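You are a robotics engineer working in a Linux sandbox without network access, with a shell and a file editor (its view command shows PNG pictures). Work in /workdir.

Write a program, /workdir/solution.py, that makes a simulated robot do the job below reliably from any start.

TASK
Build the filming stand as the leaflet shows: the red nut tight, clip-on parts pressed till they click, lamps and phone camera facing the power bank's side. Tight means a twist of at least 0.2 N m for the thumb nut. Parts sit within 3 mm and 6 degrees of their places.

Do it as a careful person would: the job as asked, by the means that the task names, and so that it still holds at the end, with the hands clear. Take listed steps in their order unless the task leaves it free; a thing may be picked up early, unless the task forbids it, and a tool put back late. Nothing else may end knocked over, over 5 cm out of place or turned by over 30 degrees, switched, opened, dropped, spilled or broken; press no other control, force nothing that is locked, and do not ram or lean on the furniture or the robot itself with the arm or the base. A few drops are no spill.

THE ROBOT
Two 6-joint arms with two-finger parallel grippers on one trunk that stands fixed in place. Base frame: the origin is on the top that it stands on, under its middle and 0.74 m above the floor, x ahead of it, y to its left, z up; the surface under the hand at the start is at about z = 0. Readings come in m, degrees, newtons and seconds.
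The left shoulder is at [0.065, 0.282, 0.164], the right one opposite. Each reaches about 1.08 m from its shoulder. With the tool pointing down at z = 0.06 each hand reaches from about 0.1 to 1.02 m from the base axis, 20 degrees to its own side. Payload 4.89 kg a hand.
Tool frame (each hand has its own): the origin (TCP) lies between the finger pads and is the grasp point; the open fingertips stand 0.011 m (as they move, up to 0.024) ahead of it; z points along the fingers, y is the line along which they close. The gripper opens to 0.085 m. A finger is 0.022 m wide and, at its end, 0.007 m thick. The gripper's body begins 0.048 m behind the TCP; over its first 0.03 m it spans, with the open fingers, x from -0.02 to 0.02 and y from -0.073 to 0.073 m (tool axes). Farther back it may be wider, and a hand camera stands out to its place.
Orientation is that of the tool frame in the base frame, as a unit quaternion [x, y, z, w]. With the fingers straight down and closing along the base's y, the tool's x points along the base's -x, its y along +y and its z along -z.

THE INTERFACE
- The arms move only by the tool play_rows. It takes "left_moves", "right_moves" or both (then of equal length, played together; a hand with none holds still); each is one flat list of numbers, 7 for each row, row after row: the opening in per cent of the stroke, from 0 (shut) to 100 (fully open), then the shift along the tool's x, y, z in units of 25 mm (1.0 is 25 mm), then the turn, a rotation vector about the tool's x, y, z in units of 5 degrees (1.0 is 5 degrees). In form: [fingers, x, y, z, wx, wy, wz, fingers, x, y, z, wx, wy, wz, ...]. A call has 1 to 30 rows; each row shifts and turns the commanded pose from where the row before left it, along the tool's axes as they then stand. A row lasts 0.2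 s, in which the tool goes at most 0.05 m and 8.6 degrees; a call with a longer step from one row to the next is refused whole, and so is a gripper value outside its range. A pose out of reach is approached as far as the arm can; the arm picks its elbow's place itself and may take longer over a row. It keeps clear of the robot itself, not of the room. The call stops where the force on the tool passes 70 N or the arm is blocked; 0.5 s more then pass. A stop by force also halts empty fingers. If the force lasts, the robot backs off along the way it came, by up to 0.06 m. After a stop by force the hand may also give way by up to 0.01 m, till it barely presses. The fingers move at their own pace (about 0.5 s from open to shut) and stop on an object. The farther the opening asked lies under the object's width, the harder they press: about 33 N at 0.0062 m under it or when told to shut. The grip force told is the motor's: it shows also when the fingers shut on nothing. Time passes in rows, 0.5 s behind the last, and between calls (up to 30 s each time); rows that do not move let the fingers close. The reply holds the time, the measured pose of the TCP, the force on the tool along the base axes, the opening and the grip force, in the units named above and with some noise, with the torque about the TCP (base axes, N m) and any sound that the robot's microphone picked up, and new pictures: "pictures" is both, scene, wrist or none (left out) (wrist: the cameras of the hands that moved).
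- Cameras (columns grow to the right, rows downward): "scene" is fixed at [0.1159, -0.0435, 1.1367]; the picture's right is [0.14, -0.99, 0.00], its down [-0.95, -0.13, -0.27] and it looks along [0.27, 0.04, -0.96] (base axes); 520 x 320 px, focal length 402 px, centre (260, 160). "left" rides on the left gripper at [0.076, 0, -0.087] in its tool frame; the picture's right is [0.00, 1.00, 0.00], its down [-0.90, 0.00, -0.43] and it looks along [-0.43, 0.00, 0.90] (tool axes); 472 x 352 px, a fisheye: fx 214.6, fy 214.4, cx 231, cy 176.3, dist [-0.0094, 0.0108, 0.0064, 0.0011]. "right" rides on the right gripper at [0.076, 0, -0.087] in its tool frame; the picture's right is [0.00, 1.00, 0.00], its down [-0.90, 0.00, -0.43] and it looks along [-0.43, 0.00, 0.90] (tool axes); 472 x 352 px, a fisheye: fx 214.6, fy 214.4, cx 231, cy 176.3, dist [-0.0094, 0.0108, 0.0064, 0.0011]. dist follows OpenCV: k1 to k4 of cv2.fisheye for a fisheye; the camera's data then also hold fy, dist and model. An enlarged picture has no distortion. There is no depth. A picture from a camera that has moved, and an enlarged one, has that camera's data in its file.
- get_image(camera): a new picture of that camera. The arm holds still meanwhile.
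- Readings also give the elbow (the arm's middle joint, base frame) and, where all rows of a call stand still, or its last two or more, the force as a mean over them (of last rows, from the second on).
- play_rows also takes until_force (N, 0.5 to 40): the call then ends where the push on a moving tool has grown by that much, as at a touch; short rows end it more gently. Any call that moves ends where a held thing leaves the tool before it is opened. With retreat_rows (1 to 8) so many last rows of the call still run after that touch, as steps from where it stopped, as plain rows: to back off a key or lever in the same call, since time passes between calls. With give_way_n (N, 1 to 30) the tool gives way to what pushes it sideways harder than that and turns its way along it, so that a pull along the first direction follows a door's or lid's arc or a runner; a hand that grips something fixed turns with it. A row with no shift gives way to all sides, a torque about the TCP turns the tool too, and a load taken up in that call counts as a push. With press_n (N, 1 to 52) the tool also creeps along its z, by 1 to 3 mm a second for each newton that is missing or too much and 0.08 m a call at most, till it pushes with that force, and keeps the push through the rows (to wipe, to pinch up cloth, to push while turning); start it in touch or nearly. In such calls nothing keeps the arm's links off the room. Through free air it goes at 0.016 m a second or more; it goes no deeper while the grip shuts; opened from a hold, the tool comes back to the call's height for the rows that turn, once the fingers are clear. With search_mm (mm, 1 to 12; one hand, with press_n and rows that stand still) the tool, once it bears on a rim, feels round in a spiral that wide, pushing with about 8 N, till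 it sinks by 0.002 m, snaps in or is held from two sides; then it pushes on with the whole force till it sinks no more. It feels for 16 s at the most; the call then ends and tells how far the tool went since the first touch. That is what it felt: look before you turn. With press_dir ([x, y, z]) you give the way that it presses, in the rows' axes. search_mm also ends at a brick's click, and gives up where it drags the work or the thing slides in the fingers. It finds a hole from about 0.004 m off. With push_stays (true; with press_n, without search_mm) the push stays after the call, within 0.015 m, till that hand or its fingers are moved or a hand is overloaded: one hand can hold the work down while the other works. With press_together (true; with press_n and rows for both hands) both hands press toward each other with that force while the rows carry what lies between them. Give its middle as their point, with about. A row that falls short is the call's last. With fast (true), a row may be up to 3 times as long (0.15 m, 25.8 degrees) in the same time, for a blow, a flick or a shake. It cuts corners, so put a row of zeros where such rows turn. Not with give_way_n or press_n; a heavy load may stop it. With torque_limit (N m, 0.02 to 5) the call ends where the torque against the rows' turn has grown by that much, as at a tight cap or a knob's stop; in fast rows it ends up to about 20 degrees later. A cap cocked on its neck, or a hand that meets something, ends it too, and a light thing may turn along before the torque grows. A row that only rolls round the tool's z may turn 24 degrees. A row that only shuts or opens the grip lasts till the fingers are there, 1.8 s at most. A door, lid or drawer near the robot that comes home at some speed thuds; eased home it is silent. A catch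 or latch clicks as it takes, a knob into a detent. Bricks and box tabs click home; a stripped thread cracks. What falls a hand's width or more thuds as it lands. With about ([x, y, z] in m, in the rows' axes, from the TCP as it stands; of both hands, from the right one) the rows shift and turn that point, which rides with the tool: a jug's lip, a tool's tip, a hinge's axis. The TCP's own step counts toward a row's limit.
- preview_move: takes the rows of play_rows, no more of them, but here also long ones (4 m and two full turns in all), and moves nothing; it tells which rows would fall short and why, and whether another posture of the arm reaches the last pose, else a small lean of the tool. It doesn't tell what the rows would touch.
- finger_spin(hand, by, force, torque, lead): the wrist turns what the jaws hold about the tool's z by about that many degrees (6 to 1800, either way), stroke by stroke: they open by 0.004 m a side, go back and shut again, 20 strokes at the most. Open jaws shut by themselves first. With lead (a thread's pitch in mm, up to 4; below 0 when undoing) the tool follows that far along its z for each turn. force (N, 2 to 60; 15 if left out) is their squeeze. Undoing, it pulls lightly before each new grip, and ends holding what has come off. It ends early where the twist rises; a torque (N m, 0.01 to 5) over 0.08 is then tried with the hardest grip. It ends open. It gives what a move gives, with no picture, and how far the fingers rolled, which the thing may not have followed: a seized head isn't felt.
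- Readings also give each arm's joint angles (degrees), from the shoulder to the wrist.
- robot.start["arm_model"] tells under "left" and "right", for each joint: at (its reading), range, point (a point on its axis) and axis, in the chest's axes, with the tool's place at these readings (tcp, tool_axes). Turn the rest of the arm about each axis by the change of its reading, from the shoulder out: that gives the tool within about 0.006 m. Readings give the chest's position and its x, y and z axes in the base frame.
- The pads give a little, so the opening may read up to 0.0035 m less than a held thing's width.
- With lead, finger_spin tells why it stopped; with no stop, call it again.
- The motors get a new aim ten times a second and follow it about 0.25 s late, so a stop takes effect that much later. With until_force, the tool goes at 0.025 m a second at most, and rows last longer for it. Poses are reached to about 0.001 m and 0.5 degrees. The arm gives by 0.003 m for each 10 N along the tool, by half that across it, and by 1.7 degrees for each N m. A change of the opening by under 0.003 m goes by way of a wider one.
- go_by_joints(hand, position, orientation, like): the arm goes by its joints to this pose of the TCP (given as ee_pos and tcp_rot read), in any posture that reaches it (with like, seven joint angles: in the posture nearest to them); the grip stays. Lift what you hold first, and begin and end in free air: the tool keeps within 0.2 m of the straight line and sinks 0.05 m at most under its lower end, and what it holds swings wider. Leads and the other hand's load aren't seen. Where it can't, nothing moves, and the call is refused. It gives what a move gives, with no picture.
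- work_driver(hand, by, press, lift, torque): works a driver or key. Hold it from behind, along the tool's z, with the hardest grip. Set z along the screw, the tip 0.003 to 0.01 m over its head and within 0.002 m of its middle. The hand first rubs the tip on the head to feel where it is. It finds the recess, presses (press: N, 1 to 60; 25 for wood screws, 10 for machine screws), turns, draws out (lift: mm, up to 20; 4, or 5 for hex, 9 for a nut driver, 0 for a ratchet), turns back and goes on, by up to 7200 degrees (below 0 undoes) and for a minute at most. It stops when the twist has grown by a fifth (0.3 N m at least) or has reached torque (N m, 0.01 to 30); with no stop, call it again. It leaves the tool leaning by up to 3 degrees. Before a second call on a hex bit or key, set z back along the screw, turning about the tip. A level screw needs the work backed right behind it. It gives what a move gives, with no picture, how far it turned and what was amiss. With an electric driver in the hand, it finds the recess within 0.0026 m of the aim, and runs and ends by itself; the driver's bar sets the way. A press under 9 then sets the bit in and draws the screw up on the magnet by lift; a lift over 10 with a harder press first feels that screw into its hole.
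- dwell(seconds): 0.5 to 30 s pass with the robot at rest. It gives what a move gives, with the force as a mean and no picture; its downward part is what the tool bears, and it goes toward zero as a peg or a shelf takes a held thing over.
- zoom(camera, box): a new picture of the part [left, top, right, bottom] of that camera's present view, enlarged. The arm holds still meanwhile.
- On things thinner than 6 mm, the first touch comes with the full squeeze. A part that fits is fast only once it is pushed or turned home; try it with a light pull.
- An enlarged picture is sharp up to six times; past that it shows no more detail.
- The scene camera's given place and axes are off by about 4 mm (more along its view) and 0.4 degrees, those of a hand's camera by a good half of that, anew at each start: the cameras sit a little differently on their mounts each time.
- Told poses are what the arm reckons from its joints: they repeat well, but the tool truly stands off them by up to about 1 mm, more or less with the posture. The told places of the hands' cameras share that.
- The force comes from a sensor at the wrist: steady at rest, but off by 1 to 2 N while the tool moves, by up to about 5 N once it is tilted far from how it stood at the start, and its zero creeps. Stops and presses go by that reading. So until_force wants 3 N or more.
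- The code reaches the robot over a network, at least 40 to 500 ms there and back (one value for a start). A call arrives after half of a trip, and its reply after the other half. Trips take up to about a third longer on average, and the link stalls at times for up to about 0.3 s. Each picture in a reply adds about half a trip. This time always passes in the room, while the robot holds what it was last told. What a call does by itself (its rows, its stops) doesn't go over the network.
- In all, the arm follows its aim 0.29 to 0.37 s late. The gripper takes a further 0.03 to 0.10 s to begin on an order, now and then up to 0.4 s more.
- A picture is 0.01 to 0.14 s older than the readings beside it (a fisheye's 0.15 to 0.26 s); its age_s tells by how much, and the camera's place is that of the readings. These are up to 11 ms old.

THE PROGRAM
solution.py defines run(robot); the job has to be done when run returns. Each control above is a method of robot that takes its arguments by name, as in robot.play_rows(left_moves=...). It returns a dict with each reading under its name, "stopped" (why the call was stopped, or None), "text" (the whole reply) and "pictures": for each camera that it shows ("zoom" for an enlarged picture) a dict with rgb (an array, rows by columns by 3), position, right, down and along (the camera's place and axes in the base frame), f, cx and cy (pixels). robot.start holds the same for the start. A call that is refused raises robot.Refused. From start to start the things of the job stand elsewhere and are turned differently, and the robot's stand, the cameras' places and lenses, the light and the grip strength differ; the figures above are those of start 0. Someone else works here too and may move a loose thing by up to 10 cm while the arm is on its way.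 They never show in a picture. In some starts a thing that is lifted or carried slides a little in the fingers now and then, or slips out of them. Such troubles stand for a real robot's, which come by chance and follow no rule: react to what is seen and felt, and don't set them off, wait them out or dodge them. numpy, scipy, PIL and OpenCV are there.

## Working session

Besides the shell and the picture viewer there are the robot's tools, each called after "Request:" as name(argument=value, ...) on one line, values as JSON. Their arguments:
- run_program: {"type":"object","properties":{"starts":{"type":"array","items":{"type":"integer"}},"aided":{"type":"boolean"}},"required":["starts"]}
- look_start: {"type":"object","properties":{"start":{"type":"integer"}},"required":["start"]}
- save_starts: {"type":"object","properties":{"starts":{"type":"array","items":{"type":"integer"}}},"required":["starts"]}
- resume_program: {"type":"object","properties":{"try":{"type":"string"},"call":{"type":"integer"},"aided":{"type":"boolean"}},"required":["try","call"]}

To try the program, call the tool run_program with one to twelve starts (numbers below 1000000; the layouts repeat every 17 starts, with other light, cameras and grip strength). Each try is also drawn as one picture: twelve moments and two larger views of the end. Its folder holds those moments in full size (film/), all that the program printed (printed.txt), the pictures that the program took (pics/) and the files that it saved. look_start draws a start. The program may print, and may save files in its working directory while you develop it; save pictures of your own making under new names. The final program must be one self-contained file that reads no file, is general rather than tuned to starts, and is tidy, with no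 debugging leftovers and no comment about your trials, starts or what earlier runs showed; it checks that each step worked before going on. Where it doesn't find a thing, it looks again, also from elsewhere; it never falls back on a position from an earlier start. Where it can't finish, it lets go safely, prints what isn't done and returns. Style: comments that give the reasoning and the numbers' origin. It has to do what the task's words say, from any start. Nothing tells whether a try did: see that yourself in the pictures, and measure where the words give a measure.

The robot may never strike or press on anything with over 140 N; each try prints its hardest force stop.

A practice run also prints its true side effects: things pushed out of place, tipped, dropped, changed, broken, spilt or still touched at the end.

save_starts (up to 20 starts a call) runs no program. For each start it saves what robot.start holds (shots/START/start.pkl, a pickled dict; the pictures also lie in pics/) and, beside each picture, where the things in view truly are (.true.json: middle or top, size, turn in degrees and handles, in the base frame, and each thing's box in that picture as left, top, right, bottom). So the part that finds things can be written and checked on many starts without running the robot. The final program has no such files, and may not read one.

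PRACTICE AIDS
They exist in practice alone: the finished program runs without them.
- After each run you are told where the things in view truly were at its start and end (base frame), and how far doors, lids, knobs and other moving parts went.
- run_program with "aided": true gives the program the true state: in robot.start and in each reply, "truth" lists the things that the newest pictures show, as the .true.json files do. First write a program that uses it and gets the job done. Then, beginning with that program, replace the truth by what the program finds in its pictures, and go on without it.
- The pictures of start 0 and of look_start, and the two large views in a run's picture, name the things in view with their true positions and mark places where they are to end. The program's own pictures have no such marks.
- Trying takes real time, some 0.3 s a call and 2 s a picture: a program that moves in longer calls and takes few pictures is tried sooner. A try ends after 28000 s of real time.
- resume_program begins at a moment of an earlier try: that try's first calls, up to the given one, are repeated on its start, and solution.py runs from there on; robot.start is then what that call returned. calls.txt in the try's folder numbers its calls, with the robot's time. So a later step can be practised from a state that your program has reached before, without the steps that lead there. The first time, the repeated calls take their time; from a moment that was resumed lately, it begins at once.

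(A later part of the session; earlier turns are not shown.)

```bash
cd /workdir/dev; cat p1_geom.py p2_shape.py p3_view.py
```

```text
import functools
import itertools

import cv2
import numpy as np
from scipy.optimize import least_squares
from scipy.spatial.distance import cdist
from scipy.spatial.transform import Rotation

MM = 0.001
DEG = np.pi / 180
HANDS = ("left", "right")


class Trouble(Exception):
    """A step did not work out; the text says what was seen or felt."""


class NoWay(Trouble):
    """No clear way was found, and nothing has moved."""


class Lost(Trouble):
    """A thing is not where it was noted."""


class Dropped(Lost):
    """The held part has left the fingers."""


# ----------------------------------------------------------------------------
# Poses: 4 x 4 matrices
# ----------------------------------------------------------------------------

def pose(at=(0, 0, 0), turn=(0, 0, 0)):
    """The pose with this origin and this rotation vector."""
    T = np.eye(4)
    T[:3, :3] = cv2.Rodrigues(np.array(turn, float))[0]
    T[:3, 3] = at
    return T


def flat(x, y, z=0.0, yaw=0.0):
    return pose((x, y, z), (0, 0, yaw))


def inv(T):
    out = np.eye(4)
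    out[:3, :3] = T[:3, :3].T
    out[:3, 3] = -T[:3, :3].T @ T[:3, 3]
    return out


def apply(T, points):
    return np.asarray(points, float) @ T[:3, :3].T + T[:3, 3]


def moved(T, by):
    """T shifted along the base axes."""
    return pose(by) @ T


def raised(T, by):
    return moved(T, (0, 0, by))


def turned(T, yaw, about):
    """T turned about the vertical through a point of its own frame."""
    centre = apply(T, about)
    return pose(centre, (0, 0, yaw)) @ pose(-centre) @ T


def turn_of(T):
    return Rotation.from_matrix(T[:3, :3]).as_rotvec()


def yaw_of(T):
    return np.arctan2(T[1, 0], T[0, 0])


def lean_of(T):
    """The angle between a pose's z and the vertical."""
    return np.arccos(np.clip(T[2, 2], -1, 1))


def apart(A, B):
    """Distance and angle between two poses."""
    return np.linalg.norm(A[:3, 3] - B[:3, 3]), np.linalg.norm(turn_of(inv(A) @ B))


def between(A, B, s):
    T = A @ pose(turn=s * turn_of(inv(A) @ B))
    T[:3, 3] = (1 - s) * A[:3, 3] + s * B[:3, 3]
    return T


def unit(v):
    return v / np.maximum(np.linalg.norm(v, axis=-1, keepdims=True), 1e-12)


def tool_down(at, yaw=0.0, tilt=0.0):
    """A tool pose with the fingers down. At yaw 0 the camera is on the -x side;
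    a tilt swings the fingers away from the camera, about the closing line."""
    return pose(at, (0, 0, yaw)) @ pose(turn=(0, np.pi - tilt, 0))


# ----------------------------------------------------------------------------
# Shapes: unions of boxes and upright round solids, given in mm
# ----------------------------------------------------------------------------

def box(x0, x1, y0, y1, z0, z1, tint, bevel=0.6):
    return dict(lo=np.array([x0, y0, z0]) * MM, hi=np.array([x1, y1, z1]) * MM,
                tint=tint, bevel=bevel * MM, radii=None)


def disc(x, y, radius, z0, z1, tint, top=None):
    """A cylinder, or a cone's frustum if the top radius is given."""
    top = radius if top is None else top
    r = min(radius, top)
    solid = box(x - r, x + r, y - r, y + r, z0, z1, tint, 0)
    solid["radii"] = (radius * MM, top * MM)
    return solid


def frame(x, y, outer, inner, z0, z1, tint):
    """Four walls round a rectangular hole; the sizes are half widths."""
    (ox, oy), (ix, iy) = outer, inner
    return [box(x - ox, x + ox, y - oy, y - iy, z0, z1, tint, 0.3),
            box(x - ox, x + ox, y + iy, y + oy, z0, z1, tint, 0.3),
            box(x - ox, x - ix, y - iy, y + iy, z0, z1, tint, 0.3),
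            box(x + ix, x + ox, y - iy, y + iy, z0, z1, tint, 0.3)]


def bore(x, y, radius, z, up=1):
    """The rim of a round hole in a level face that looks up (1) or down (-1)."""
    return np.array([x, y, z]) * MM, radius * MM, up


class Shape:
    """What a thing hides, what it bumps into and which edges it shows."""

    def __init__(self, solids, bores=(), spacing=1.5):
        self.solids, self.bores, self.spacing = solids, bores, spacing * MM
        self.lo = np.array([s["lo"] for s in solids])
        self.hi = np.array([s["hi"] for s in solids])
        self.round = np.array([s["radii"] is not None for s in solids])
        self.mid, self.half = (self.lo + self.hi) / 2, (self.hi - self.lo) / 2
        self.low, self.high = self.lo.min(0), self.hi.max(0)
        self.centre = (self.low + self.high) / 2
        self.reach = np.linalg.norm(self.high - self.centre)
        self.tints = np.array([s["tint"] for s in solids])
        self.sharp = None

    def distance(self, points):
        """Signed distance of points (own frame) from the surface."""
        d = points[:, None] - self.mid
        q = np.abs(d) - self.half
        if self.round.any():
            ring = np.hypot(d[:, self.round, 0], d[:, self.round, 1]) - self.half[self.round, 0]
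            q[:, self.round, 0], q[:, self.round, 1] = ring, -1.0
        return (np.linalg.norm(np.maximum(q, 0), axis=2) + np.minimum(q.max(2), 0)).min(1)

    def first_hit(self, eye, points, shrink=0.25 * MM):
        """For each line from the eye to a point (own frame): the share of it that
        lies before the first solid (inf if it meets none), and that solid."""
        d = (points - eye)[:, None]
        d = np.where(np.abs(d) < 1e-9, 1e-9, d)
        a, b = (self.lo + shrink - eye) / d, (self.hi - shrink - eye) / d
        enter, leave = np.minimum(a, b), np.maximum(a, b)
        if self.round.any():
            o = (eye - self.mid[self.round])[:, :2]
            dd = (d[..., :2] ** 2).sum(2)
            near = -(d[..., :2] * o).sum(2) / dd
            room = near ** 2 - ((o ** 2).sum(1) - (self.half[self.round, 0] - shrink) ** 2) / dd
            span = np.where(room > 0, np.sqrt(np.abs(room)), -1e3)
            enter[:, self.round, :2] = (near - span)[..., None]
            leave[:, self.round, :2] = (near + span)[..., None]
        enter, leave = enter.max(2), leave.min(2)
        enter = np.where((enter < leave) & (leave > 0), enter, np.inf)
        return enter.min(1), enter.argmin(1)

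    def hides(self, eye, points, shrink=0.25 * MM):
        return self.first_hit(eye, points, shrink)[0] < 1

    def _sharp_edges(self):
        """Points on the outward edges, each with its two faces' normals and its bevel."""
        rows = []
        for s in self.solids:
            mid, half = (s["lo"] + s["hi"]) / 2, (s["hi"] - s["lo"]) / 2
            if s["radii"] is None:
                for k, a, b in itertools.product(range(3), (-1, 1), (-1, 1)):
                    along, n1, n2 = np.eye(3)[k], a * np.eye(3)[k - 1], b * np.eye(3)[k - 2]
                    count = int(2 * half[k] / self.spacing)
                    for t in (np.arange(count) - (count - 1) / 2) * self.spacing:
                        rows.append([*(mid + (n1 + n2) * half + t * along), *n1, *n2, s["bevel"]])
            else:
                for radius, up in zip(s["radii"], (-1, 1)):
                    for n in self._circle(radius):
                        rows.append([*(mid + radius * n + (0, 0, up * half[2])), *n, 0, 0, up, 0])
        rows = np.array(rows)
        # An edge is real where the three quarters round it are empty.
        p, n1, n2 = rows[:, :3], rows[:, 3:6], rows[:, 6:9]
        step = 0.2 * MM
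        real = np.all([self.distance(p + step * (a * n1 + b * n2)) > 0
                       for a, b in ((1, 1), (1, -1), (-1, 1))], axis=0)
        rims = [[*(mid + radius * n), *-n, 0, 0, up, 0]
                for mid, radius, up in self.bores for n in self._circle(radius)]
        return np.vstack([rows[real]] + rims)

    def _circle(self, radius):
        angles = np.linspace(0, 2 * np.pi, max(8, int(2 * np.pi * radius / self.spacing)), endpoint=False)
        return np.stack([np.cos(angles), np.sin(angles), 0 * angles], axis=1)

    def edges(self, eye):
        """The edge points seen from the eye (own frame): places, tangents and
        whether each is an outline rather than a crease between two seen faces."""
        if self.sharp is None:
            self.sharp = self._sharp_edges()
        p, n1, n2, bevel = np.split(self.sharp, [3, 6, 9], axis=1)
        sight = unit(eye - p)
        c1, c2 = (sight * n1).sum(1, keepdims=True), (sight * n2).sum(1, keepdims=True)
        outline = c1 * c2 < 0
        # On a rounded edge the outline lies where the sight line grazes it.
        graze = unit(np.abs(c2) * n1 + np.abs(c1) * n2)
        p = p + bevel * (np.where(outline, graze, unit(n1 + n2)) - n1 - n2)
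        probe = self.sharp[:, :3] + 0.1 * MM * (n1 + n2)
        facing = np.maximum(c1, c2)[:, 0] > 0.03
        found = [(p[facing], np.cross(n1, n2)[facing], outline[facing, 0], probe[facing])]
        for s in self.solids:
            if s["radii"] is None:
                continue
            mid = (s["lo"] + s["hi"]) / 2
            (r0, r1), height = s["radii"], s["hi"][2] - s["lo"][2]
            off = eye - (mid[0], mid[1], s["lo"][2])
            cosine = (r0 + (r1 - r0) * off[2] / height) / max(np.hypot(off[0], off[1]), 1e-9)
            count = int(height / self.spacing)
            if abs(cosine) >= 1 or not count:
                continue
            share = ((np.arange(count) + 0.5) / count)[:, None]
            for way in (-1, 1):
                angle = np.arctan2(off[1], off[0]) + way * np.arccos(cosine)
                n = np.array([np.cos(angle), np.sin(angle), 0])
                line = (r1 - r0) * n + (0, 0, height)
                q = eye - off + r0 * n + share * line
                found.append((q, np.tile(unit(line), (count, 1)), np.ones(count, bool), q + 0.1 * MM * n))
        p, tangent, outline, probe = (np.concatenate(column) for column in zip(*found))
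        seen = ~self.hides(eye, probe, shrink=0.0)
        return p[seen], tangent[seen], outline[seen]

    def skin(self, spacing):
        """Points spread over the surface."""
        points = []
        for s in self.solids:
            axes = [np.linspace(a, b, max(2, int((b - a) / spacing) + 2)) for a, b in zip(s["lo"], s["hi"])]
            grid = np.stack(np.meshgrid(*axes), -1).reshape(-1, 3)
            grid = grid[((grid == s["lo"]) | (grid == s["hi"])).any(1)]
            if s["radii"] is not None:
                mid = (s["lo"] + s["hi"])[:2] / 2
                d = grid[:, :2] - mid
                grid[:, :2] = mid + unit(d) * np.abs(d).max(1, keepdims=True)
            points.append(grid)
        points = np.vstack(points)
        return points[self.distance(points) > -0.1 * MM]


# ----------------------------------------------------------------------------
# Pictures, and fitting a shape's edges to them
# ----------------------------------------------------------------------------

def camera_pose(picture):
    axes = np.array([picture["right"], picture["down"], picture["along"]]).T
    return pose(picture["position"], Rotation.from_matrix(axes).as_rotvec())


class View:
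    """One enlarged (hence undistorted) picture with its camera."""

    def __init__(self, picture, camera, mounts, screens=()):
        self.rgb, self.camera, self.mounts = picture["rgb"], camera, mounts
        self.told = camera_pose(picture)
        self.f = picture["f"]
        self.centre = np.array([picture["cx"], picture["cy"]]) - 0.5
        self.size = np.array(self.rgb.shape[1::-1])
        # (shape, pose) pairs of the robot that may stand in the way
        self.screens = list(screens)
        # The gamma lifts the creases of the near-black parts out of the grain.
        self.soft = cv2.GaussianBlur((self.rgb.astype(np.float32) / 255) ** 0.6, (0, 0), 0.8)

    @property
    def T(self):
        return self.told @ self.mounts[self.camera]

    @property
    def eye(self):
        return self.T[:3, 3]

    def project(self, points, T=None):
        local = apply(inv(self.T if T is None else T), points)
        return local[..., :2] / np.maximum(local[..., 2:], 1e-3) * self.f + self.centre

    def inside(self, pixels, border=2):
        return ((pixels > border) & (pixels < self.size - 1 - border)).all(-1)

    def blocked(self, points, others=()):
        """Which points the robot or the other things hide."""
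        return hidden(self.eye, points, self.screens + list(others), 1.0 * MM)

    def ground(self):
        """For every fourth pixel, where its ray meets the table's plane, and
        whether that is a spot of the table which the robot doesn't hide."""
        columns, rows = np.meshgrid(*[np.arange(1.5, n, 4) for n in self.size])
        local = (np.stack([columns, rows], -1).reshape(-1, 2) - self.centre) / self.f
        rays = np.column_stack([local, np.ones(len(local))]) @ self.T[:3, :3].T
        points = self.eye + rays * self.eye[2] / np.maximum(-rays[:, 2:], 0.05)
        free = (points[:, 0] > -0.1) & (points[:, 0] < 0.85) & (abs(points[:, 1]) < 0.63)
        free[free] = ~hidden(self.eye, points[free], self.screens, 4 * MM)
        return points, free.reshape(rows.shape)

    def open_table(self, others):
        """A picture that is 1 where neither the robot nor these things cover the table."""
        points, free = self.ground
        free = free & ~hidden(self.eye, points, others, 4 * MM).reshape(free.shape)
        return cv2.resize(free.astype(np.float32), tuple(self.size), interpolation=cv2.INTER_NEAREST)

    def tints(self):
        """For each tint, a picture of how surely (0 to 255) a pixel has it.

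        Exposure and colour cast change from picture to picture, so colours are
        taken relative to the pale table, the brighter half of what is seen of it."""
        rgb = cv2.GaussianBlur(self.rgb.astype(np.float32), (0, 0), 0.8)
        free = self.ground[1]
        table = rgb[2::4, 2::4][free] if free.mean() > 0.05 else rgb[2::4, 2::4].reshape(-1, 3)
        table = np.median(table[table.min(1) >= np.median(table.min(1))], axis=0)
        level = np.log(rgb / (table + 1) + 0.06)
        red, green, blue = level.transpose(2, 0, 1)
        chroma = (red - blue) + 1j * (2 * green - red - blue)
        strength = np.abs(chroma)
        # Shadows reach down to 0.6 of the table's brightness, the dark parts up to 0.45.
        dim = ramp(level.max(2), -0.45, -0.72)
        tints = {name: ramp(strength, *span) * ramp(np.abs(np.angle(chroma / np.exp(1j * hue * DEG))) / DEG, 2 * wide, wide)
                 for name, (hue, wide, span) in HUES.items()}
        tints["dark"] = dim * ramp(strength, 0.38, 0.22)
        tints["ink"] = np.maximum(dim, ramp(strength, 0.15, 0.3))
        tints["pale"] = 1 - tints["ink"]
        # Bare metal mirrors the table; only its fine edges give it away.
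        slope = np.hypot(*np.gradient(self.soft.mean(2)))
        slope = ramp(slope - cv2.blur(slope, (9, 9)), 0.001, 0.005)
        slope[cv2.dilate(cv2.erode(tints["ink"], np.ones((5, 5))), np.ones((11, 11))) > 0.6] = 0
        tints["metal"] = ramp(cv2.GaussianBlur(slope, (0, 0), 0.005 * self.f / self.eye[2]), 0, 0.2)
        return {name: (255 * value).astype(np.uint8) for name, value in tints.items()}


# Hue (degrees), its spread, and the strengths over which a colour comes to count,
# in the plane of log(R/B) and log(G^2/RB)
HUES = {"red": (-37, 12, (0.35, 0.7)), "orange": (11, 7, (0.7, 0.95)), "wood": (7, 10, (0.22, 0.38)),
        "yellow": (33, 8, (0.35, 0.65)), "green": (95, 20, (0.25, 0.5)), "blue": (188, 15, (0.12, 0.25)),
        "purple": (252, 18, (0.18, 0.36))}


def ramp(value, none, full):
    return np.clip((value - none) / (full - none), 0, 1)


def hidden(eye, points, things, margin):
    """Which points lie behind any of these (shape, pose) pairs, grown by the margin."""
    behind = np.zeros(len(points), bool)
    sight = unit(points - eye)
    for shape, T in things:
        to = apply(T, shape.centre) - eye
        near = ~behind & (to @ to - (sight @ to) ** 2 < (shape.reach + 2 * margin) ** 2)
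        if near.any():
            back = inv(T)
            behind[near] = shape.hides(apply(back, eye), apply(back, points[near]), -margin)
    return behind


def sample(image, pixels):
    """Bilinear values of an image at an array of pixel places."""
    flat_pixels = np.clip(pixels.reshape(-1, 2), -10, 4000).astype(np.float32)
    count = len(flat_pixels)
    padded = np.zeros((count // 512 + 1, 512, 2), np.float32)
    padded.reshape(-1, 2)[:count] = flat_pixels
    values = cv2.remap(image, padded, None, cv2.INTER_LINEAR, borderMode=cv2.BORDER_REPLICATE)
    return values.reshape(-1, *image.shape[2:])[:count].reshape(*pixels.shape[:-1], *image.shape[2:])


class Trace:
    """A shape's visible edge points in one view, and how strong an edge the
    picture shows at each distance across them."""

    def __init__(self, view, shape, T, others, span):
        self.view = view
        local, tangent, outline = shape.edges(apply(inv(T), view.eye))
        points = apply(T, local)
        pixels = view.project(points)
        along = view.project(points + MM * tangent @ T[:3, :3].T) - pixels
        self.scale = view.f / np.linalg.norm(apply(T, shape.centre) - view.eye)  # pixels per m
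        length = np.linalg.norm(along, axis=1) / (self.scale * MM)
        keep = view.inside(pixels) & (length > 0.3)
        self.framed = int(keep.sum())
        keep[keep] = ~view.blocked(points[keep], others)
        self.local, self.points, self.pixels = local[keep], points[keep], pixels[keep]
        self.outline = outline[keep]
        along = unit(along[keep])
        self.normal = along[:, ::-1] * (1, -1)
        # Foreshortened edges and creases say less than outlines seen square on.
        self.weight = np.minimum(length[keep], 1) * np.where(self.outline, 1.0, 0.5)
        self.radius = int(np.clip(span * self.scale, 3, 90)) + 1
        across = np.arange(-self.radius - 1, self.radius + 2)[None, :, None] * self.normal[:, None]
        run = min(2.0, 0.6 * MM * self.scale)
        profile = sum(sample(view.soft, (self.pixels + k * run * along)[:, None] + across)
                      for k in (-1, 0, 1)) / 3
        self.slope = np.linalg.norm(profile[:, 2:] - profile[:, :-2], axis=2) / 2

    def pull(self, motions):
        """Pixels across each edge for a unit of each motion (6-vectors: shift, turn about the origin)."""
        columns = [self.view.project(self.points + 1e-4 * (m[:3] + np.cross(m[3:], self.points))) - self.pixels
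                   for m in motions]
        return np.stack([(c * self.normal).sum(1) / 1e-4 for c in columns], axis=1)

    def merit(self):
        """0 to 1 at each distance: a clear edge counts no more than a fair one, and
        only near the crest of its slope, so that a soft shadow counts little."""
        floor = np.median(self.slope, axis=1, keepdims=True) if self.radius > 8 else 0.0
        crest = cv2.dilate(self.slope, np.ones((1, 5), np.uint8))
        rise = np.maximum(self.slope - floor, 0)
        return rise / (rise + FAIR_EDGE) * (self.slope / (crest + 1e-9)) ** 2

    def nearest(self, width):
        """The distance to the most likely edge about each point, and its merit."""
        s = self.slope
        crest = np.zeros(s.shape, bool)
        crest[:, 1:-1] = (s[:, 1:-1] >= s[:, :-2]) & (s[:, 1:-1] > s[:, 2:])
        offsets = np.arange(-self.radius, self.radius + 1)
        k = np.clip((crest * np.sqrt(s) * np.exp(-0.5 * (offsets / width) ** 2)).argmax(1), 1, len(offsets) - 2)
        rows = np.arange(len(s))
        a, b, c = s[rows, k - 1], s[rows, k], s[rows, k + 1]
        shift = np.clip(0.5 * (a - c) / np.minimum(a - 2 * b + c, -1e-9), -0.5, 0.5)
        return offsets[k] + shift, crest[rows, k] * b ** 2 / (b ** 2 + FAIR_EDGE ** 2)


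# The grain's slope is about 0.004 of full scale a pixel, a faint crease's 0.015.
FAIR_EDGE = 0.012


def freedoms(axes, **spans):
    """Motions along (x, y, z) and about (rx, ry, rz) the axes of a pose, each
    with how far it is searched."""
    motions = []
    for name in spans:
        axis = axes[:3, "xyz".index(name[-1])]
        motions.append([*axis, 0, 0, 0] if len(name) == 1 else [*np.cross(axes[:3, 3], axis), *axis])
    return np.array(motions), np.array(list(spans.values()), float)


def nudge(T, motion, pivot):
    """T after a motion, taken as a true turn about the pivot."""
    shift = motion[:3] + np.cross(motion[3:], pivot)
    return pose(pivot + shift, motion[3:]) @ pose(-pivot) @ T


class Fit:
    """The pose at which a shape's edges lie on those of the pictures.

    The first three freedoms are searched on a grid, then all are refined by
    robust least squares. score is the share of the outline that lies on an edge;
    support the same for just those edges that fix the first or else the second
    freedom (a bar that is off lengthwise still has its long edges right); seen
    the share of the shape's edge points that were in plain view."""

    def __init__(self, shape, T, views, free, others=(), searched=3):
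        self.shape, self.T, self.views, self.others = shape, T, views, others
        self.motions, self.spans = free
        self.gone = np.zeros(len(self.spans))
        corners = apply(T, list(itertools.product(*zip(shape.low, shape.high))))
        # How far a unit of each motion moves the shape's farthest corner
        self.lever = np.array([np.linalg.norm(m[:3] + np.cross(m[3:], corners), axis=1).max()
                               for m in self.motions])
        self.score = self.support = self.seen = 0.0
        self.traces = []
        spans = self.spans[:searched]
        while (spans * self.lever[:searched]).max(initial=0) > 1.2 * MM:
            spans = self._search(spans)
        for width in (1.2, 0.8, 0.5, 0.4):
            self._refine(width * MM)

    def _trace(self, span):
        traces = [Trace(view, self.shape, self.T, self.others, span) for view in self.views]
        self.traces = [t for t in traces if len(t.points) > 5]
        return self.traces

    def _step(self, amounts):
        self.gone += amounts
        self.T = nudge(self.T, amounts @ self.motions, apply(self.T, self.shape.centre))

    def _search(self, spans):
        count = len(spans)
        lengths = spans * self.lever[:count]
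        cell = max(lengths.max() / 7, 0.4 * MM)
        axes = [np.linspace(-s, s, 2 * int(np.ceil(n / cell)) + 1) for s, n in zip(spans, lengths)]
        grid = np.stack(np.meshgrid(*axes), -1).reshape(-1, count)
        total = -0.02 * (((grid + self.gone[:count]) / self.spans[:count]) ** 2).mean(1)
        traces = self._trace(np.linalg.norm(lengths))
        for trace in traces:
            blur = max(0.6 * cell * trace.scale, 0.7)
            merit = cv2.dilate(trace.merit(), np.ones((1, 2 * int(blur * 0.7) + 1), np.uint8))
            merit = cv2.GaussianBlur(merit, (2 * int(2 * blur) + 1, 1), 0.6 * blur)
            rows = np.arange(0, len(merit), len(merit) // 250 + 1)
            at = np.rint(grid @ trace.pull(self.motions[:count])[rows].T).astype(int) + trace.radius
            hits = merit[rows, np.clip(at, 0, 2 * trace.radius)]
            total += hits @ trace.weight[rows] / trace.weight[rows].sum() / len(traces)
        self._step(np.pad(grid[total.argmax()], (0, len(self.spans) - count)))
        return np.minimum(spans, 2.0 * cell / self.lever[:count])

    def _refine(self, width):
        # The spans serve as a weak prior, which holds what the pictures can't tell.
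        stiff = np.diag(1 / self.spans ** 2)
        rows, gaps, weights, widths = [], [], [], []
        for trace in self._trace(3 * width):
            tolerance = max(width * trace.scale, 0.9)
            trace.gap, trace.sure = trace.nearest(tolerance)
            rows.append(trace.pull(self.motions) / trace.scale)
            gaps.append(trace.gap / trace.scale)
            weights.append(trace.sure * trace.weight)
            widths.append(np.full(len(trace.gap), tolerance / trace.scale))
        if not rows:
            self.score = self.support = self.seen = 0.0
            return
        J, gap, weight, width = (np.concatenate(c) for c in (rows, gaps, weights, widths))
        step = np.zeros(len(self.spans))
        for _ in range(4):
            # Neighbouring points share their errors, so each counts as good to 3 widths only.
            w = weight / (1 + ((gap - J @ step) / width) ** 2) ** 2 / (3 * width) ** 2
            normal = J.T @ (w[:, None] * J) + stiff
            step = np.linalg.solve(normal, J.T @ (w * gap) - stiff @ self.gone)
        self._step(step)
        self.doubt = np.sqrt(np.diag(np.linalg.inv(normal)))
        full = np.concatenate([t.weight for t in self.traces])
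        on_edge = weight * np.exp(-0.5 * ((gap - J @ step) / width) ** 2)
        self.score = float(on_edge.sum() / full.sum())
        self.support = float((on_edge @ J[:, :2] ** 2 / (full @ J[:, :2] ** 2)).min())
        self.seen = max(len(t.points) / len(self.shape.edges(apply(inv(self.T), t.view.eye))[0])
                        for t in self.traces)
```

```bash
cd /workdir/dev; cat p4_kin.py p5_parts.py
```

```text
# ----------------------------------------------------------------------------
# The arm's kinematics and its outline
# ----------------------------------------------------------------------------

class Linkage:
    """Closed-form kinematics of one arm, elbow up, with the lengths that the
    robot's arm model gives. The left arm is the right one's mirror image."""

    def __init__(self, start, hand):
        model = start["arm_model"][hand]
        point = np.array(model["point"])
        across = np.array(model["axis"][1])
        self.mirror = np.array([1.0, -1.0 if hand == "left" else 1.0, 1.0])
        self.base = point[0] + start["chest position"]

        def in_plane(v):
            return np.linalg.norm(v - (v @ across) * across)

        self.upper = in_plane(point[3] - point[1])
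        self.fore = in_plane(point[4] - point[3])
        self.offset = abs((point[5] - point[0]) @ across)
        self.wrist = abs((point[6] - point[5]) @ model["axis"][5])
        self.tool = abs((np.array(model["tcp"]) - point[5]) @ model["axis"][6])
        self.limits = np.delete(np.array(model["range"]), 2, axis=0) * DEG

    def joints(self, T):
        """The six joint angles for a tool pose, or None where it is out of reach."""
        x, z = T[:3, 0] * self.mirror, T[:3, 2] * self.mirror
        w = (T[:3, 3] - self.base) * self.mirror - self.tool * z
        radius = np.hypot(w[0], w[1])
        # Within 2 cm of the dead cylinder round the base the first joint races.
        if radius < self.offset + 0.02:
            return None
        swing = np.arctan2(w[1], w[0]) - np.arcsin(self.offset / radius)
        out = np.array([np.cos(swing), np.sin(swing), 0])
        side = np.array([-out[1], out[0], 0])
        z_out, z_side = z @ out, z @ side
        pitch = np.arctan2(-z_out, -z[2])
        link = np.cos(pitch) * out - np.array([0, 0, np.sin(pitch)])
        r, h = w @ out - self.wrist * np.cos(pitch), w[2] + self.wrist * np.sin(pitch)
        bend = (r * r + h * h - self.upper ** 2 - self.fore ** 2) / (2 * self.upper * self.fore)
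        if abs(bend) > 0.98 or abs(z_side) > 0.95:
            return None
        elbow = np.arccos(bend)
        lift = np.arctan2(r, h) - np.arctan2(self.fore * np.sin(elbow), self.upper + self.fore * bend)
        roll = np.arctan2(-np.cross(link, x) @ z, -link @ x)
        q = np.array([swing, lift, elbow, lift + elbow - pitch, np.arccos(z_side), roll])
        inside = (q > self.limits[:, 0] + 3 * DEG) & (q < self.limits[:, 1] - 3 * DEG)
        return q if inside.all() else None

    def forward(self, q):
        """The tool pose and the links as capsules (end, end, radius). The radii
        are those of the arm's housings as the scene camera shows them."""
        up = np.array([0, 0, 1.0])
        out = np.array([np.cos(q[0]), np.sin(q[0]), 0])
        side = np.array([-out[1], out[0], 0])
        elbow = self.upper * (np.sin(q[1]) * out + np.cos(q[1]) * up)
        wrist = elbow + self.fore * (np.sin(q[1] + q[2]) * out + np.cos(q[1] + q[2]) * up)
        pitch = q[1] + q[2] - q[3]
        link = np.cos(pitch) * out - np.sin(pitch) * up
        z = np.cos(q[4]) * side - np.sin(q[4]) * (np.sin(pitch) * out + np.cos(pitch) * up)
        x = -np.cos(q[5]) * link - np.sin(q[5]) * np.cross(z, link)
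        knuckle = wrist + self.offset * side
        centre = knuckle + self.wrist * link
        ends = np.array([
            (-0.15 * up, 0.02 * up), (0.04 * side, 0.158 * side),
            (0.138 * side, elbow + 0.138 * side), (elbow + 0.02 * side, elbow + 0.15 * side),
            (elbow + 0.007 * side, wrist + 0.007 * side), (wrist - 0.013 * side, knuckle),
            (knuckle - 0.015 * link, centre), (centre - 0.02 * z, centre + 0.1 * z)])
        radii = np.array([0.064, 0.062, 0.052, 0.06, 0.042, 0.043, 0.043, 0.043])
        T = np.eye(4)
        x, z = x * self.mirror, z * self.mirror
        T[:3, :3] = np.array([x, np.cross(z, x), z]).T
        T[:3, 3] = (centre + self.tool * z * self.mirror) * self.mirror + self.base
        return T, ends * self.mirror + self.base, radii


# ----------------------------------------------------------------------------
# The kit. Sizes are in mm, measured in close-ups of the parts. Each part's frame
# has z up from its underside and its front (the power bank's side) towards -y.
# ----------------------------------------------------------------------------

def both_sides(x0, x1, *rest):
    return [box(-x1, -x0, *rest), box(x0, x1, *rest)]


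SHAPES = {
    "foot": Shape([box(-85, 85, -68, 68, 0, 16, "dark", 1.0)]
                  + frame(0, 30, (16.7, 16.7), (10.6, 10.6), 16, 40, "dark")
                  + frame(0, -36, (51, 27), (47.1, 23.2), 16, 23, "dark"), spacing=2.5),
    "power bank": Shape([box(-46, 46, -22, 22, 0, 22, "yellow", 2.0), box(-29, 29, -3.5, 3.5, 21, 22.05, "dark")]),
    "column": Shape([box(-18, 18, -18, 18, 106, 110, "metal", 0.4), box(-6.9, 6.9, -6.9, 6.9, 110, 117.5, "metal", 1.2),
                     disc(0, 0, 3.8, 117.5, 126.3, "pale"), disc(0, 0, 3.8, 126.3, 128, "pale", 2.7),
                     box(-10, 10, -10, 10, 0, 106, "pale", 0.8)]),
    "bar": Shape(both_sides(7.3, 150, -28, 28, 0, 8, "dark", 0.4)
                 + [box(-7.3, 7.3, -28, 6.7, 0, 8, "dark", 0.4), box(-7.3, 7.3, 21.3, 28, 0, 8, "dark", 0.4),
                    box(-20, 20, -20, -14, 8, 18, "pale", 1.2), disc(60, 15, 4, 8, 19, "pale")]
                 + both_sides(114, 130, -2, 6, 8, 18, "pale", 1.2), spacing=2.0),
    "nut": Shape([disc(0, 0, 13.15, 0, 10.8, "red")], [bore(0, 0, 4.1, 10.8), bore(0, 0, 4.1, 0, -1)], 1.0),
    "cradle": Shape([box(-36, 36, -10, 10, 0, 15, "dark"), box(-36, 36, -10, -4.3, 15, 31, "dark"),
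                     box(-36, 36, 4.3, 10, 15, 31, "dark")]),
    "microphone": Shape([disc(0, 0, 12.8, 0, 12.6, "dark"), disc(0, 0, 7.85, 12.6, 56, "pale"),
                         disc(0, 0, 7.95, 56, 73, "dark"), disc(0, 0, 7.95, 73, 75, "dark", 6)], spacing=1.2),
    "lamp": Shape([box(-17, 17, -13, 13, 0, 12, "dark"), box(-27, 27, -13, 13, 12, 66, "dark"),
                   box(-27, 27, -20.6, -13, 12, 16.5, "dark"), box(-23, 23, -13.05, -12, 17, 63, "pale")]
                  + both_sides(23.7, 27, -17.2, -13, 16.5, 60.3, "dark")
                  + both_sides(19.1, 27, -20.6, -17.2, 16.5, 60.3, "dark")),
    "windshield": Shape([disc(0, 0, 15.9, 0, 28.5, "green"), disc(0, 0, 15.9, 28.5, 35, "green", 13.3),
                         disc(0, 0, 13.3, 35, 40, "green", 6.5)], [bore(0, 0, 9, 0, -1)], 1.2),
    "blue filter": Shape([box(-23, 23, -1.5, 1.5, 0, 68, "blue", 0.5)]),
    "orange filter": Shape([box(-23, 23, -1.5, 1.5, 0, 68, "orange", 0.5)]),
    "phone": Shape([box(-68, 68, -4, 4, 0, 66, "purple", 1.5), box(-57, -31, -4.05, -3, 45, 57, "dark"),
                    box(-63, 63, 3, 4.05, 5, 61, "dark")]),
    "block": Shape([box(-120, 120, -50, 50, 0, 10, "wood")]
                   + frame(-35, 29, (75, 11), (68.7, 4.8), 10, 26, "wood")
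                   + frame(-79.5, -31, (30.5, 8), (24, 2.3), 10, 26, "wood")
                   + frame(2.5, -31, (30.5, 8), (24, 2.3), 10, 26, "wood")
                   + frame(91.5, 0, (19, 19), (11, 11), 10, 28, "wood"), spacing=3.0),
    "bar rest": Shape(both_sides(84, 96, -35, 35, 0, 12, "wood") + [box(-84, 84, -6, 6, 0, 6, "wood")], spacing=2.0),
    # The leaflet leans; the two finished stands printed at its foot serve to find it.
    "leaflet": Shape([box(25, 179, 36, 62, -3, 0.3, "ink", 0), box(59, 145, 10, 74, -3, 0.3, "ink", 0),
                      box(-141, -60, 52, 72, -3, 0.05, "ink"), box(-125, -80, 15, 29, -3, 0.05, "ink"),
                      box(-210, 210, 0, 322, -3, 0, "pale"), box(-200, 200, 30, 310, -20, -3, "pale")], spacing=4.0),
}

# How things stand at the start, where that isn't simply upright on the table. The block's
# floor is 10 mm up. The bar lies on its 12 mm high rest, or with one edge on it.
ON_BLOCK = flat(0, 0, 0.01)
RESTS = {"leaflet": [pose(turn=(55 * DEG, 0, 0))], "column": [np.eye(4), ON_BLOCK],
         "phone": [ON_BLOCK], "blue filter": [ON_BLOCK], "orange filter": [ON_BLOCK],
         "bar": [flat(0, 0, 0.011)] + [pose((0, 0, 0.008), (roll * DEG, 0, 0)) for roll in (-15, 15)]}

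# Left and right are as the leaflet shows them, from the power bank's side.
NAMES = [name for name in SHAPES if name != "lamp"] + ["left lamp", "right lamp"]

# The robot's middle post with its plate, and the pole that leans back from it
POST = [(Shape([disc(0, 0, 48, 0, 90, "dark"), box(-115, 75, -28, 28, 88, 112, "dark")]), np.eye(4)),
        (Shape([disc(0, 0, 18, 0, 950, "dark")]), pose((-0.004, 0, 0.1), (0, -13.2 * DEG, 0)))]

STROKE = 0.085


def fingertip(opening):
    """How far the fingertips stand ahead of the TCP: 11 mm when open, more as
    the 57.5 mm links, 37 mm out and 44 mm forward when open, swing in."""
    out = 0.037 - (STROKE - opening) / 2
    return 0.011 + np.sqrt(0.0575 ** 2 - out ** 2) - 0.044


@functools.cache
def gripper(width):
    """The gripper at an opening in whole mm (tool frame, from pictures by the
    other hand): its shape, and points on it to test for collisions."""
    y, tip = width / 2, fingertip(width * MM) / MM
    finger = [(11, y, y + 7.5, tip - 37.5, tip), (8, y + 7.5, y + 13.5, tip - 38, tip - 6),
              (15, y + 1, y + 22, tip - 52, tip - 37.5), (12, y + 18, y + 33, tip - 60, tip - 42),
              (12, (y + 18 + 52) / 2, (y + 33 + 69) / 2, -72, tip - 56), (12, 42, 69, -92, -64),
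              (20, (y + 7) / 2, max(y + 10, 21), -66, tip - 50)]
    fingers = [box(-x, x, *sorted((way * a, way * b)), z0, z1, "dark")
               for x, a, b, z0, z1 in finger for way in (-1, 1)]
    body = [box(-20, 20, -24, 24, -66, -48, "dark"), box(-20, 20, -42, 42, -97, -66, "dark"),
            disc(0, 0, 38, -165, -95, "dark"), box(-56, -30, -15, 15, -123, -82, "dark")]
    camera = [box(38, 70, -5, 5, -126, -100, "dark"), box(62, 100, -15, 15, -118, -82, "dark")]
    points = np.vstack([Shape(fingers[:4]).skin(0.005), Shape(fingers[4:] + body + camera).skin(0.014)])
    return Shape(fingers + body), points


class Thing:
    """Something on the table. T is where it was last seen or put (None if unknown),
    host the thing that it is mounted on."""

    def __init__(self, name):
        self.name = name
        self.kind = "lamp" if name.endswith("lamp") else name
        self.shape = SHAPES[self.kind]
        self.skin = self.shape.skin(0.006)
        self.T = self.host = None

    @property
    def points(self):
        return apply(self.T, self.skin)

    @property
    def centre(self):
        return apply(self.T, self.shape.centre)
```

```bash
cd /workdir/dev; cat p6_arm.py p7_eyes.py
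```

```text
# ----------------------------------------------------------------------------
# Moving one arm
# ----------------------------------------------------------------------------

class Arm:
    """One arm: its readings, what it holds, and its moves."""

    def __init__(self, robot, hand):
        self.robot, self.hand = robot, hand
        self.linkage = Linkage(robot.start, hand)
        self.order = STROKE    # the commanded opening
        self.load = None       # the Thing in the fingers
        self.hold = None       # its pose in the tool frame
        self.width = 0.0       # the opening at which it was gripped
        self.sounds = []       # all that was heard during this arm's moves
        self.read(robot.start)
        self.aim = self.T      # the commanded pose, as far as it is known

    def read(self, reply):
        self.reply = reply
        self.T = pose(reply[self.hand + "_ee_pos"],
                      Rotation.from_quat(reply[self.hand + "_tcp_rot"]).as_rotvec())
        self.opening = reply[self.hand + "_opening"]
        self.force = np.array(reply[self.hand + "_wrist_force"])
        self.q = np.delete(reply[self.hand + "_joint angles"], 2) * DEG
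        self.twist = np.array(reply[self.hand + "_torque"]) @ -self.T[:3, 2]  # against a turn about the fingers
        self.sounds += str(reply.get("heard", "")).replace(",", " ").split()
        if self.load:
            self.load.T = self.T @ self.hold

    def rows(self, poses):
        """Rows that lead from the commanded pose through these poses."""
        rows, at = [], self.aim
        for T in poses:
            step = inv(at) @ T
            rows.append([100 * self.order / STROKE, *step[:3, 3] / 0.025, *turn_of(step) / (5 * DEG)])
            at = T
        return rows

    def play(self, rows, **options):
        moves = {self.hand + "_moves": [float(v) for row in rows for v in row]}
        self.read(self.robot.play_rows(**moves, **options))
        self.check_load()
        return self.reply

    def check_load(self):
        # Fingers that were told to shut go on shutting once the part is gone.
        gone = "left the" in (self.reply["stopped"] or "")
        if self.load and (gone or self.opening < max(self.width - 0.004, 0.4 * self.width)):
            self.aim = self.T
            raise Dropped(f"the {self.load.name} slipped out of the fingers")

    def follow(self, poses, step=0.04, settle=2, **options):
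        """Go through the poses along straight lines. Still rows at the end let the
        arm, which lags by 0.3 s, come to rest. Returns why it stopped, if it did."""
        path, at = [], self.aim
        for T in poses:
            distance, angle = apart(at, T)
            count = max(1, int(np.ceil(max(distance / step, angle / (8 * DEG)))))
            path += [between(at, T, k / count) for k in range(1, count + 1)]
            at = T
        far = apart(self.aim, at)[0] > 0.02 or len(path) > 5
        path += [at] * settle
        while path:
            # The arm lags, so a call that ends in mid-path would leave a wrong reading.
            stopped = self.play(self.rows(path[:30]), **options)["stopped"]
            self.aim, path = path[:30][-1], path[30:]
            if stopped:
                self.aim = self.T
                return stopped
        if far:
            self.come_to_rest()
            self.aim = self.T
        return None

    def come_to_rest(self):
        """Wait till the arm, which creeps up to its aim for a second or so, stands still."""
        for _ in range(4):
            before = self.T
            self.play(self.rows([self.aim]))
            if apart(before, self.T)[0] < 0.3 * MM:
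                return

    def go(self, poses, step=0.04, settle=2):
        """A move through free air, which has to arrive."""
        stopped = self.follow(poses, step, settle)
        distance, angle = apart(self.T, poses[-1])
        if stopped or distance > 0.008 or angle > 4 * DEG:
            self.aim = self.T
            raise Trouble(f"the {self.hand} arm fell short by {distance / MM:.0f} mm ({stopped})")

    def home_in(self, goal, point, tolerance):
        """Bring a point of the tool frame over its place at the goal. The joints
        stick on steps under 1 mm, so each correction goes by way of a small hop."""
        self.go([goal], step=0.01, settle=1)
        for _ in range(6):
            error = apply(goal, point) - apply(self.T, point)
            if np.hypot(*error[:2]) < tolerance:
                return
            target = moved(self.aim, 0.6 * error)
            self.follow([moved(target, (0.0015, 0.0015, 0.003)), target], settle=2)

    def push(self, depth, force):
        """Sink by up to this depth, till the force grows by so much; the push then
        eases off. At 5 mm a second, the arm's lag adds no more than 5 N to it."""
        return self.follow([raised(self.aim, -depth)], step=MM, until_force=force)

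    def roll(self, angle, step, lead=0.0, **options):
        """Turn about the fingers in steps of this size, advancing by the lead for each turn."""
        angles = np.linspace(0, angle, int(np.ceil(abs(angle) / step)) + 1)[1:]
        poses = [self.aim @ flat(0, 0, lead * a / (2 * np.pi), a) for a in angles]
        stopped = self.play(self.rows(poses + poses[-1:] * 2), **options)["stopped"]
        self.aim = self.T if stopped else poses[-1]
        return stopped

    def set_fingers(self, opening):
        self.order = float(np.clip(opening, 0, STROKE))
        self.play(self.rows([self.aim]))

    def reaches(self, poses):
        """Whether the robot itself sees no hindrance on a path (30 rows at most)."""
        picks = np.unique(np.linspace(0, len(poses) - 1, 30).round().astype(int))
        moves = [float(v) for row in self.rows([poses[k] for k in picks]) for v in row]
        return "fall short" not in self.robot.preview_move(**{self.hand + "_moves": moves})["text"]


# ----------------------------------------------------------------------------
# Keeping clear: of the things, the table, the post and the other arm
# ----------------------------------------------------------------------------

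LINK_GAP = 0.008    # kept round the links, whose outline is known to about 5 mm
TRAVEL_GAP = 0.018  # kept round the gripper and its load in transit, where corners are cut
# How many balls stand for each link: base, shoulder, upper arm, elbow, forearm, three of the wrist
BALLS = (4, 4, 12, 4, 13, 6, 5, 5)
LINK_OF_BALL = np.repeat(np.arange(len(BALLS)), BALLS)
SHARE_OF_BALL = np.concatenate([np.linspace(0, 1, n) for n in BALLS])[:, None]


def ball_gap(a, b):
    """The least gap between two sets of balls (rows of x, y, z, radius)."""
    return (cdist(a[:, :3], b[:, :3]) - a[:, 3:] - b[:, 3]).min()


class Posture:
    """An arm with its tool at a pose: balls along the links, and points on the
    gripper and on its load. q is None where the pose is out of reach."""

    def __init__(self, arm, T, opening, load=None, hold=None, q=None):
        self.T = T
        self.q = arm.linkage.joints(T) if q is None else q
        if self.q is None:
            return
        _, ends, radii = arm.linkage.forward(self.q)
        ends = ends[LINK_OF_BALL]
        self.links = np.column_stack([ends[:, 0] + SHARE_OF_BALL * (ends[:, 1] - ends[:, 0]), radii[LINK_OF_BALL]])
        self.hand = apply(T, gripper(round(opening / MM))[1])
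        self.cargo = apply(T @ hold, load.skin) if load else np.zeros((0, 3))
        points = np.vstack([self.hand[::7], self.cargo[::7]])
        self.tool = np.column_stack([points, np.full(len(points), 0.006)])
        self.balls = np.vstack([self.links, self.tool])


def shape_gap(shape, T, points, radii=0.0, within=0.05):
    """The least gap between a shape and points or balls; no more than 'within' is told."""
    local = apply(inv(T), points)
    radii = np.broadcast_to(radii, len(points))
    near = (np.abs(local - shape.centre) - (shape.high - shape.centre)).max(1) - radii < within
    return min(within, (shape.distance(local[near]) - radii[near]).min()) if near.any() else within


class Room:
    """Both arms and all things, and ways for an arm to go between them."""

    def __init__(self, robot):
        self.robot = robot
        self.arms = {hand: Arm(robot, hand) for hand in HANDS}
        self.things = {name: Thing(name) for name in NAMES}
        # The shoulders hang low enough to sweep the column over, so they swing no
        # farther out than they stood until it has been looked for.
        self.least_swing = {arm: arm.q[0] - 2 * DEG for arm in self.arms.values()}

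    def other(self, arm):
        return self.arms["left" if arm.hand == "right" else "right"]

    def around(self, *skip):
        """(shape, pose) of each thing whose place is known, but for these."""
        return [(t.shape, t.T) for t in self.things.values() if t.T is not None and t not in skip]

    def standing(self, *skip):
        return self.around(*skip, *(arm.load for arm in self.arms.values()))

    def shift(self, thing, T):
        """Note a thing's new pose; what is mounted on it goes with it."""
        for other in self.things.values():
            if other.host is thing:
                self.shift(other, T @ inv(thing.T) @ other.T)
        thing.T = T

    def posture(self, arm, T=None):
        """The arm as it stands, or with its tool at T."""
        opening = arm.width if arm.load else max(arm.opening, arm.order)
        if T is None:
            return Posture(arm, arm.T, opening, arm.load, arm.hold, arm.q)
        return Posture(arm, T, opening, arm.load, arm.hold)

    def gap(self, arm, posture, things, cargo=True):
        """The gap round the gripper (and its load, if that counts); negative where
        it or a link would touch anything but the other arm's moving links."""
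        if posture.q is None or posture.q[0] < self.least_swing.get(arm, -np.pi):
            return -1.0
        links = posture.links
        moving, wrist = links[LINK_OF_BALL > 0], links[LINK_OF_BALL > 4]
        base = self.other(arm).linkage.base
        other_base = np.array([[base[0], base[1], z, 0.066] for z in (0, 0.06, 0.12, 0.18)])
        fixed = np.vstack([links[LINK_OF_BALL < 3], other_base])
        # The wall stands behind the leaflet, and other furniture beyond the table's ends.
        reach = posture.balls
        if (min(ball_gap(np.vstack([wrist, posture.tool]), fixed), (moving[:, 2] - moving[:, 3]).min()) < LINK_GAP
                or ball_gap(posture.tool, links[LINK_OF_BALL == 4]) < 0
                or (reach[:, 0] + reach[:, 3]).max() > 0.76 or (abs(reach[:, 1]) + reach[:, 3]).max() > 0.78):
            return -1.0
        points = np.vstack([posture.hand, posture.cargo]) if cargo else posture.hand
        least = min(0.05, points[:, 2].min())
        # The shoulder touches things about 2 cm before its housing seems to.
        radii = moving[:, 3] + 0.022 * (LINK_OF_BALL[LINK_OF_BALL > 0] == 1)
        for shape, T in things + POST:
            to = apply(T, shape.centre)
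            if (np.linalg.norm(moving[:, :3] - to, axis=1) - radii).min() < shape.reach + LINK_GAP:
                need = LINK_GAP if shape.high[2] + T[2, 3] > 0.085 else 0.0
                if shape_gap(shape, T, moving[:, :3], radii, LINK_GAP) < need:
                    return -1.0
            if np.linalg.norm(to - posture.T[:3, 3]) < shape.reach + 0.25:
                least = min(least, shape_gap(shape, T, points, within=least))
                if least <= 0:
                    return -1.0
        return least

    def sweep(self, arm, start, end):
        """Poses from start to end with the joints turning evenly, which keeps them
        within their ranges and bows the path round the arm's base."""
        a, b = arm.linkage.joints(start), arm.linkage.joints(end)
        if a is None or b is None:
            return None
        count = int(max(apart(start, end)[0] / 0.03, np.abs(b - a).max() / (7 * DEG))) + 1
        poses = []
        for s in np.linspace(0, 1, count + 1):
            T = arm.linkage.forward(a + s * (b - a))[0]
            T[2, 3] = (1 - s) * start[2, 3] + s * end[2, 3]
            poses.append(T)
        return poses

    def routes(self, arm, goal):
        """Clear paths to the goal, the lowest first: up, across and down, either
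        directly or by way of the open space before the arm."""
        start, things = arm.T, self.standing()
        # Someone may have moved a loose part, so the way leads over all of them (78 mm at most).
        lowest = [np.vstack([p.hand, p.cargo])[:, 2].min() for p in (self.posture(arm), self.posture(arm, goal)) if p.q is not None]
        low = max(start[2, 3] + 0.09 - lowest[0], goal[2, 3] + 0.09 - lowest[-1])
        if apart(start, goal)[0] < 0.04:
            low = min(start[2, 3], goal[2, 3])

        def upright(T, height):
            return [raised(T, dz) for dz in np.linspace(0, max(height - T[2, 3], 0), 6)[1:]]

        def clear(poses, need):
            return all(self.gap(arm, self.posture(arm, T), things) >= need for T in poses)

        for roundabout, height in itertools.product((False, True), np.arange(low, 0.56, 0.03)):
            up, down = upright(start, height), upright(goal, height)[::-1] + [goal]
            stops = [up[-1], down[0]]
            if roundabout:
                q = arm.linkage.joints(up[-1])
                if q is None:
                    continue
                stops.insert(1, self.pose_by_base(arm, 20 * DEG, 0.36, height, q[5]))
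            legs = [self.sweep(arm, a, b) for a, b in zip(stops, stops[1:])]
            if None in legs:
                continue
            across = sum(legs, [])
            if clear(across[::2] + across[-1:], TRAVEL_GAP) and clear(up + down, 0.5 * MM):
                # A repeated pose is a still row, which keeps the corner from being cut.
                yield up[-1:] * 2 + across[1:] + down[:1] + [goal], up + across + down

    @staticmethod
    def pose_by_base(arm, swing, out, height, roll):
        """The tool pointing down, with the arm swung inwards and its wrist rolled so far."""
        link = arm.linkage
        local = apply(flat(0, 0, 0, swing), (out, link.offset, 0)) * link.mirror
        return tool_down((*(link.base + local)[:2], height), (swing - roll) * link.mirror[1])

    def parks(self, arm, balls, things):
        """Poses at which the arm is out of the way of these balls, outermost first."""
        roll = np.clip(arm.q[5], -160 * DEG, 160 * DEG)
        for height, out, swing in itertools.product((0.45, 0.62), (0.4, 0.26), (-20, 0, -45, 20, 45, 70)):
            T = self.pose_by_base(arm, swing * DEG, out, height, roll)
            posture = self.posture(arm, T)
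            if self.gap(arm, posture, things) > TRAVEL_GAP and ball_gap(posture.balls, balls) > 0.025:
                yield T

    def has_room(self, arm, postures):
        """Whether the other arm could stand clear of these postures."""
        other, balls = self.other(arm), np.vstack([p.balls for p in postures])
        return ball_gap(self.posture(other).balls, balls) > 0.025 or any(True for _ in self.parks(other, balls, self.standing()))

    def make_way(self, arm, postures):
        """Park the other arm if it is in the way of these postures; False if it can't be."""
        other, balls = self.other(arm), np.vstack([p.balls for p in postures])
        if ball_gap(self.posture(other).balls, balls) > 0.025:
            return True
        here = self.posture(arm).balls
        for park in self.parks(other, balls, self.standing()):
            for path, checked in itertools.islice(self.routes(other, park), 1):
                if all(ball_gap(self.posture(other, T).balls, here) > 0.02 for T in checked):
                    other.go(path)
                    return True
        return False

    def travel(self, arm, goal, then=()):
        """Take the tool to the goal. 'then' holds the poses that come after it,
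        for which the other arm has to make way as well."""
        for path, checked in itertools.islice(self.routes(arm, goal), 0, None, 2):
            postures = [self.posture(arm, T) for T in checked[::2] + [goal] + list(then)]
            if self.make_way(arm, [p for p in postures if p.q is not None]) and arm.reaches(path + list(then)):
                arm.go(path, step=0.035 if arm.load else 0.045)
                return
        raise NoWay(f"the {arm.hand} arm finds no clear way to {np.round(goal[:3, 3], 2)}")


# ----------------------------------------------------------------------------
# Taking pictures
# ----------------------------------------------------------------------------

class Eyes:
    """The two hand cameras. mounts holds each one's true pose in its told frame."""

    def __init__(self, room):
        self.room, self.robot = room, room.robot
        self.lenses = self.robot.start["pictures"]
        self.mounts = {hand: np.eye(4) for hand in HANDS}
        self.in_tool = {hand: inv(arm.T) @ camera_pose(self.lenses[hand]) for hand, arm in room.arms.items()}

    def screens(self):
        """The robot's own parts, as shapes that may hide something."""
        screens = list(POST)
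        for arm in self.room.arms.values():
            screens.append((gripper(round(min(arm.opening, STROKE) / MM))[0], arm.T))
            screens.append((Shape([disc(0, 0, 76, 0, 25, "dark")]), flat(*arm.linkage.base[:2])))
            _, ends, radii = arm.linkage.forward(arm.q)
            for (a, b), radius in zip(ends, radii / MM + 4):
                z = unit(b - a)
                turn = unit(np.cross((0, 0, 1), z) + (1e-9, 0, 0)) * np.arccos(np.clip(z[2], -1, 1))
                length = np.linalg.norm(b - a) / MM
                # The last link ends at the gripper; its end must not swallow the hand's camera.
                beyond = 0 if np.linalg.norm(b - arm.T[:3, 3]) < 0.16 else radius
                screens.append((Shape([disc(0, 0, radius, -0.5 * radius, length + beyond, "dark")]), pose(a, turn)))
        return screens

    def take(self, camera, window):
        picture = self.robot.zoom(camera=camera, box=[int(round(v)) for v in window])["pictures"]["zoom"]
        # The told places of tool and camera drift apart by up to 1 mm with the posture.
        # What counts is where things are from the tool, so the camera's is taken from that.
        tool = apply(camera_pose(picture), inv(self.in_tool[camera])[:3, 3])
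        picture["position"] = picture["position"] + self.room.arms[camera].T[:3, 3] - tool
        return View(picture, camera, self.mounts, self.screens())

    def raw_pixels(self, camera, points):
        """Where points lie in a camera's whole picture; the fisheyes are
        equidistant to within 1 per cent, which is enough to frame a part."""
        lens = self.lenses[camera]
        local = apply(inv(self.room.arms[camera].T @ self.in_tool[camera]), points)
        angle = np.arctan2(np.hypot(local[:, :1], local[:, 1:2]), local[:, 2:])
        return unit(local[:, :2]) * angle * lens["f"] + (lens["cx"], lens["cy"])

    def close_up(self, camera, points, border=6):
        """An enlarged picture that frames the points."""
        size = np.array(self.lenses[camera]["rgb"].shape[1::-1])
        pixels = self.raw_pixels(camera, np.asarray(points))
        low, high = np.clip(pixels.min(0) - border, 0, size), np.clip(pixels.max(0) + border, 0, size)
        # Past six times there is no more detail; past 50 degrees a flat picture is too stretched.
        half = np.clip((high - low) / 2, size.min() / 10, 130)
        middle = np.clip((low + high) / 2, half, size - half)
        return self.take(camera, [*(middle - half), *(middle + half)])

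    def calibrate(self, hand, views, thing):
        """Find the camera's true place on the hand from pictures of one thing, taken
        with the hand turned different ways: only the true place makes them agree."""
        views = [v for v in views if v.inside(v.project(apply(thing.T, thing.skin))).mean() > 0.9]
        for span in (0.012, 0.004, 0.001):
            free = freedoms(thing.T, x=span, y=span, rz=2 * span, z=span, rx=0.01, ry=0.01)
            fits = [Fit(thing.shape, thing.T, [view], free, self.room.standing(thing), 4) for view in views]
            traces = [t for fit in fits if fit.score > 0.85 * np.median([f.score for f in fits]) for t in fit.traces]

            def misfit(x):
                # The mounts are said to be off by about 2.5 mm and 0.25 degrees.
                parts = [x[:3] / (2.5 * MM), x[3:6] / (0.25 * DEG)]
                for t in traces:
                    pixels = t.view.project(apply(thing.T @ flat(x[6], x[7], 0, x[8]), t.local),
                                            t.view.told @ pose(x[:3], x[3:6]))
                    gap = ((pixels - t.pixels) * t.normal).sum(1) - t.gap
                    parts.append(gap * t.sure * t.weight / (1 + t.gap ** 2) / 3)
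                return np.concatenate(parts)

            x = least_squares(misfit, np.zeros(9), x_scale=MM).x
            self.mounts[hand] = pose(x[:3], x[3:6])
            thing.T = thing.T @ flat(x[6], x[7], 0, x[8])
```

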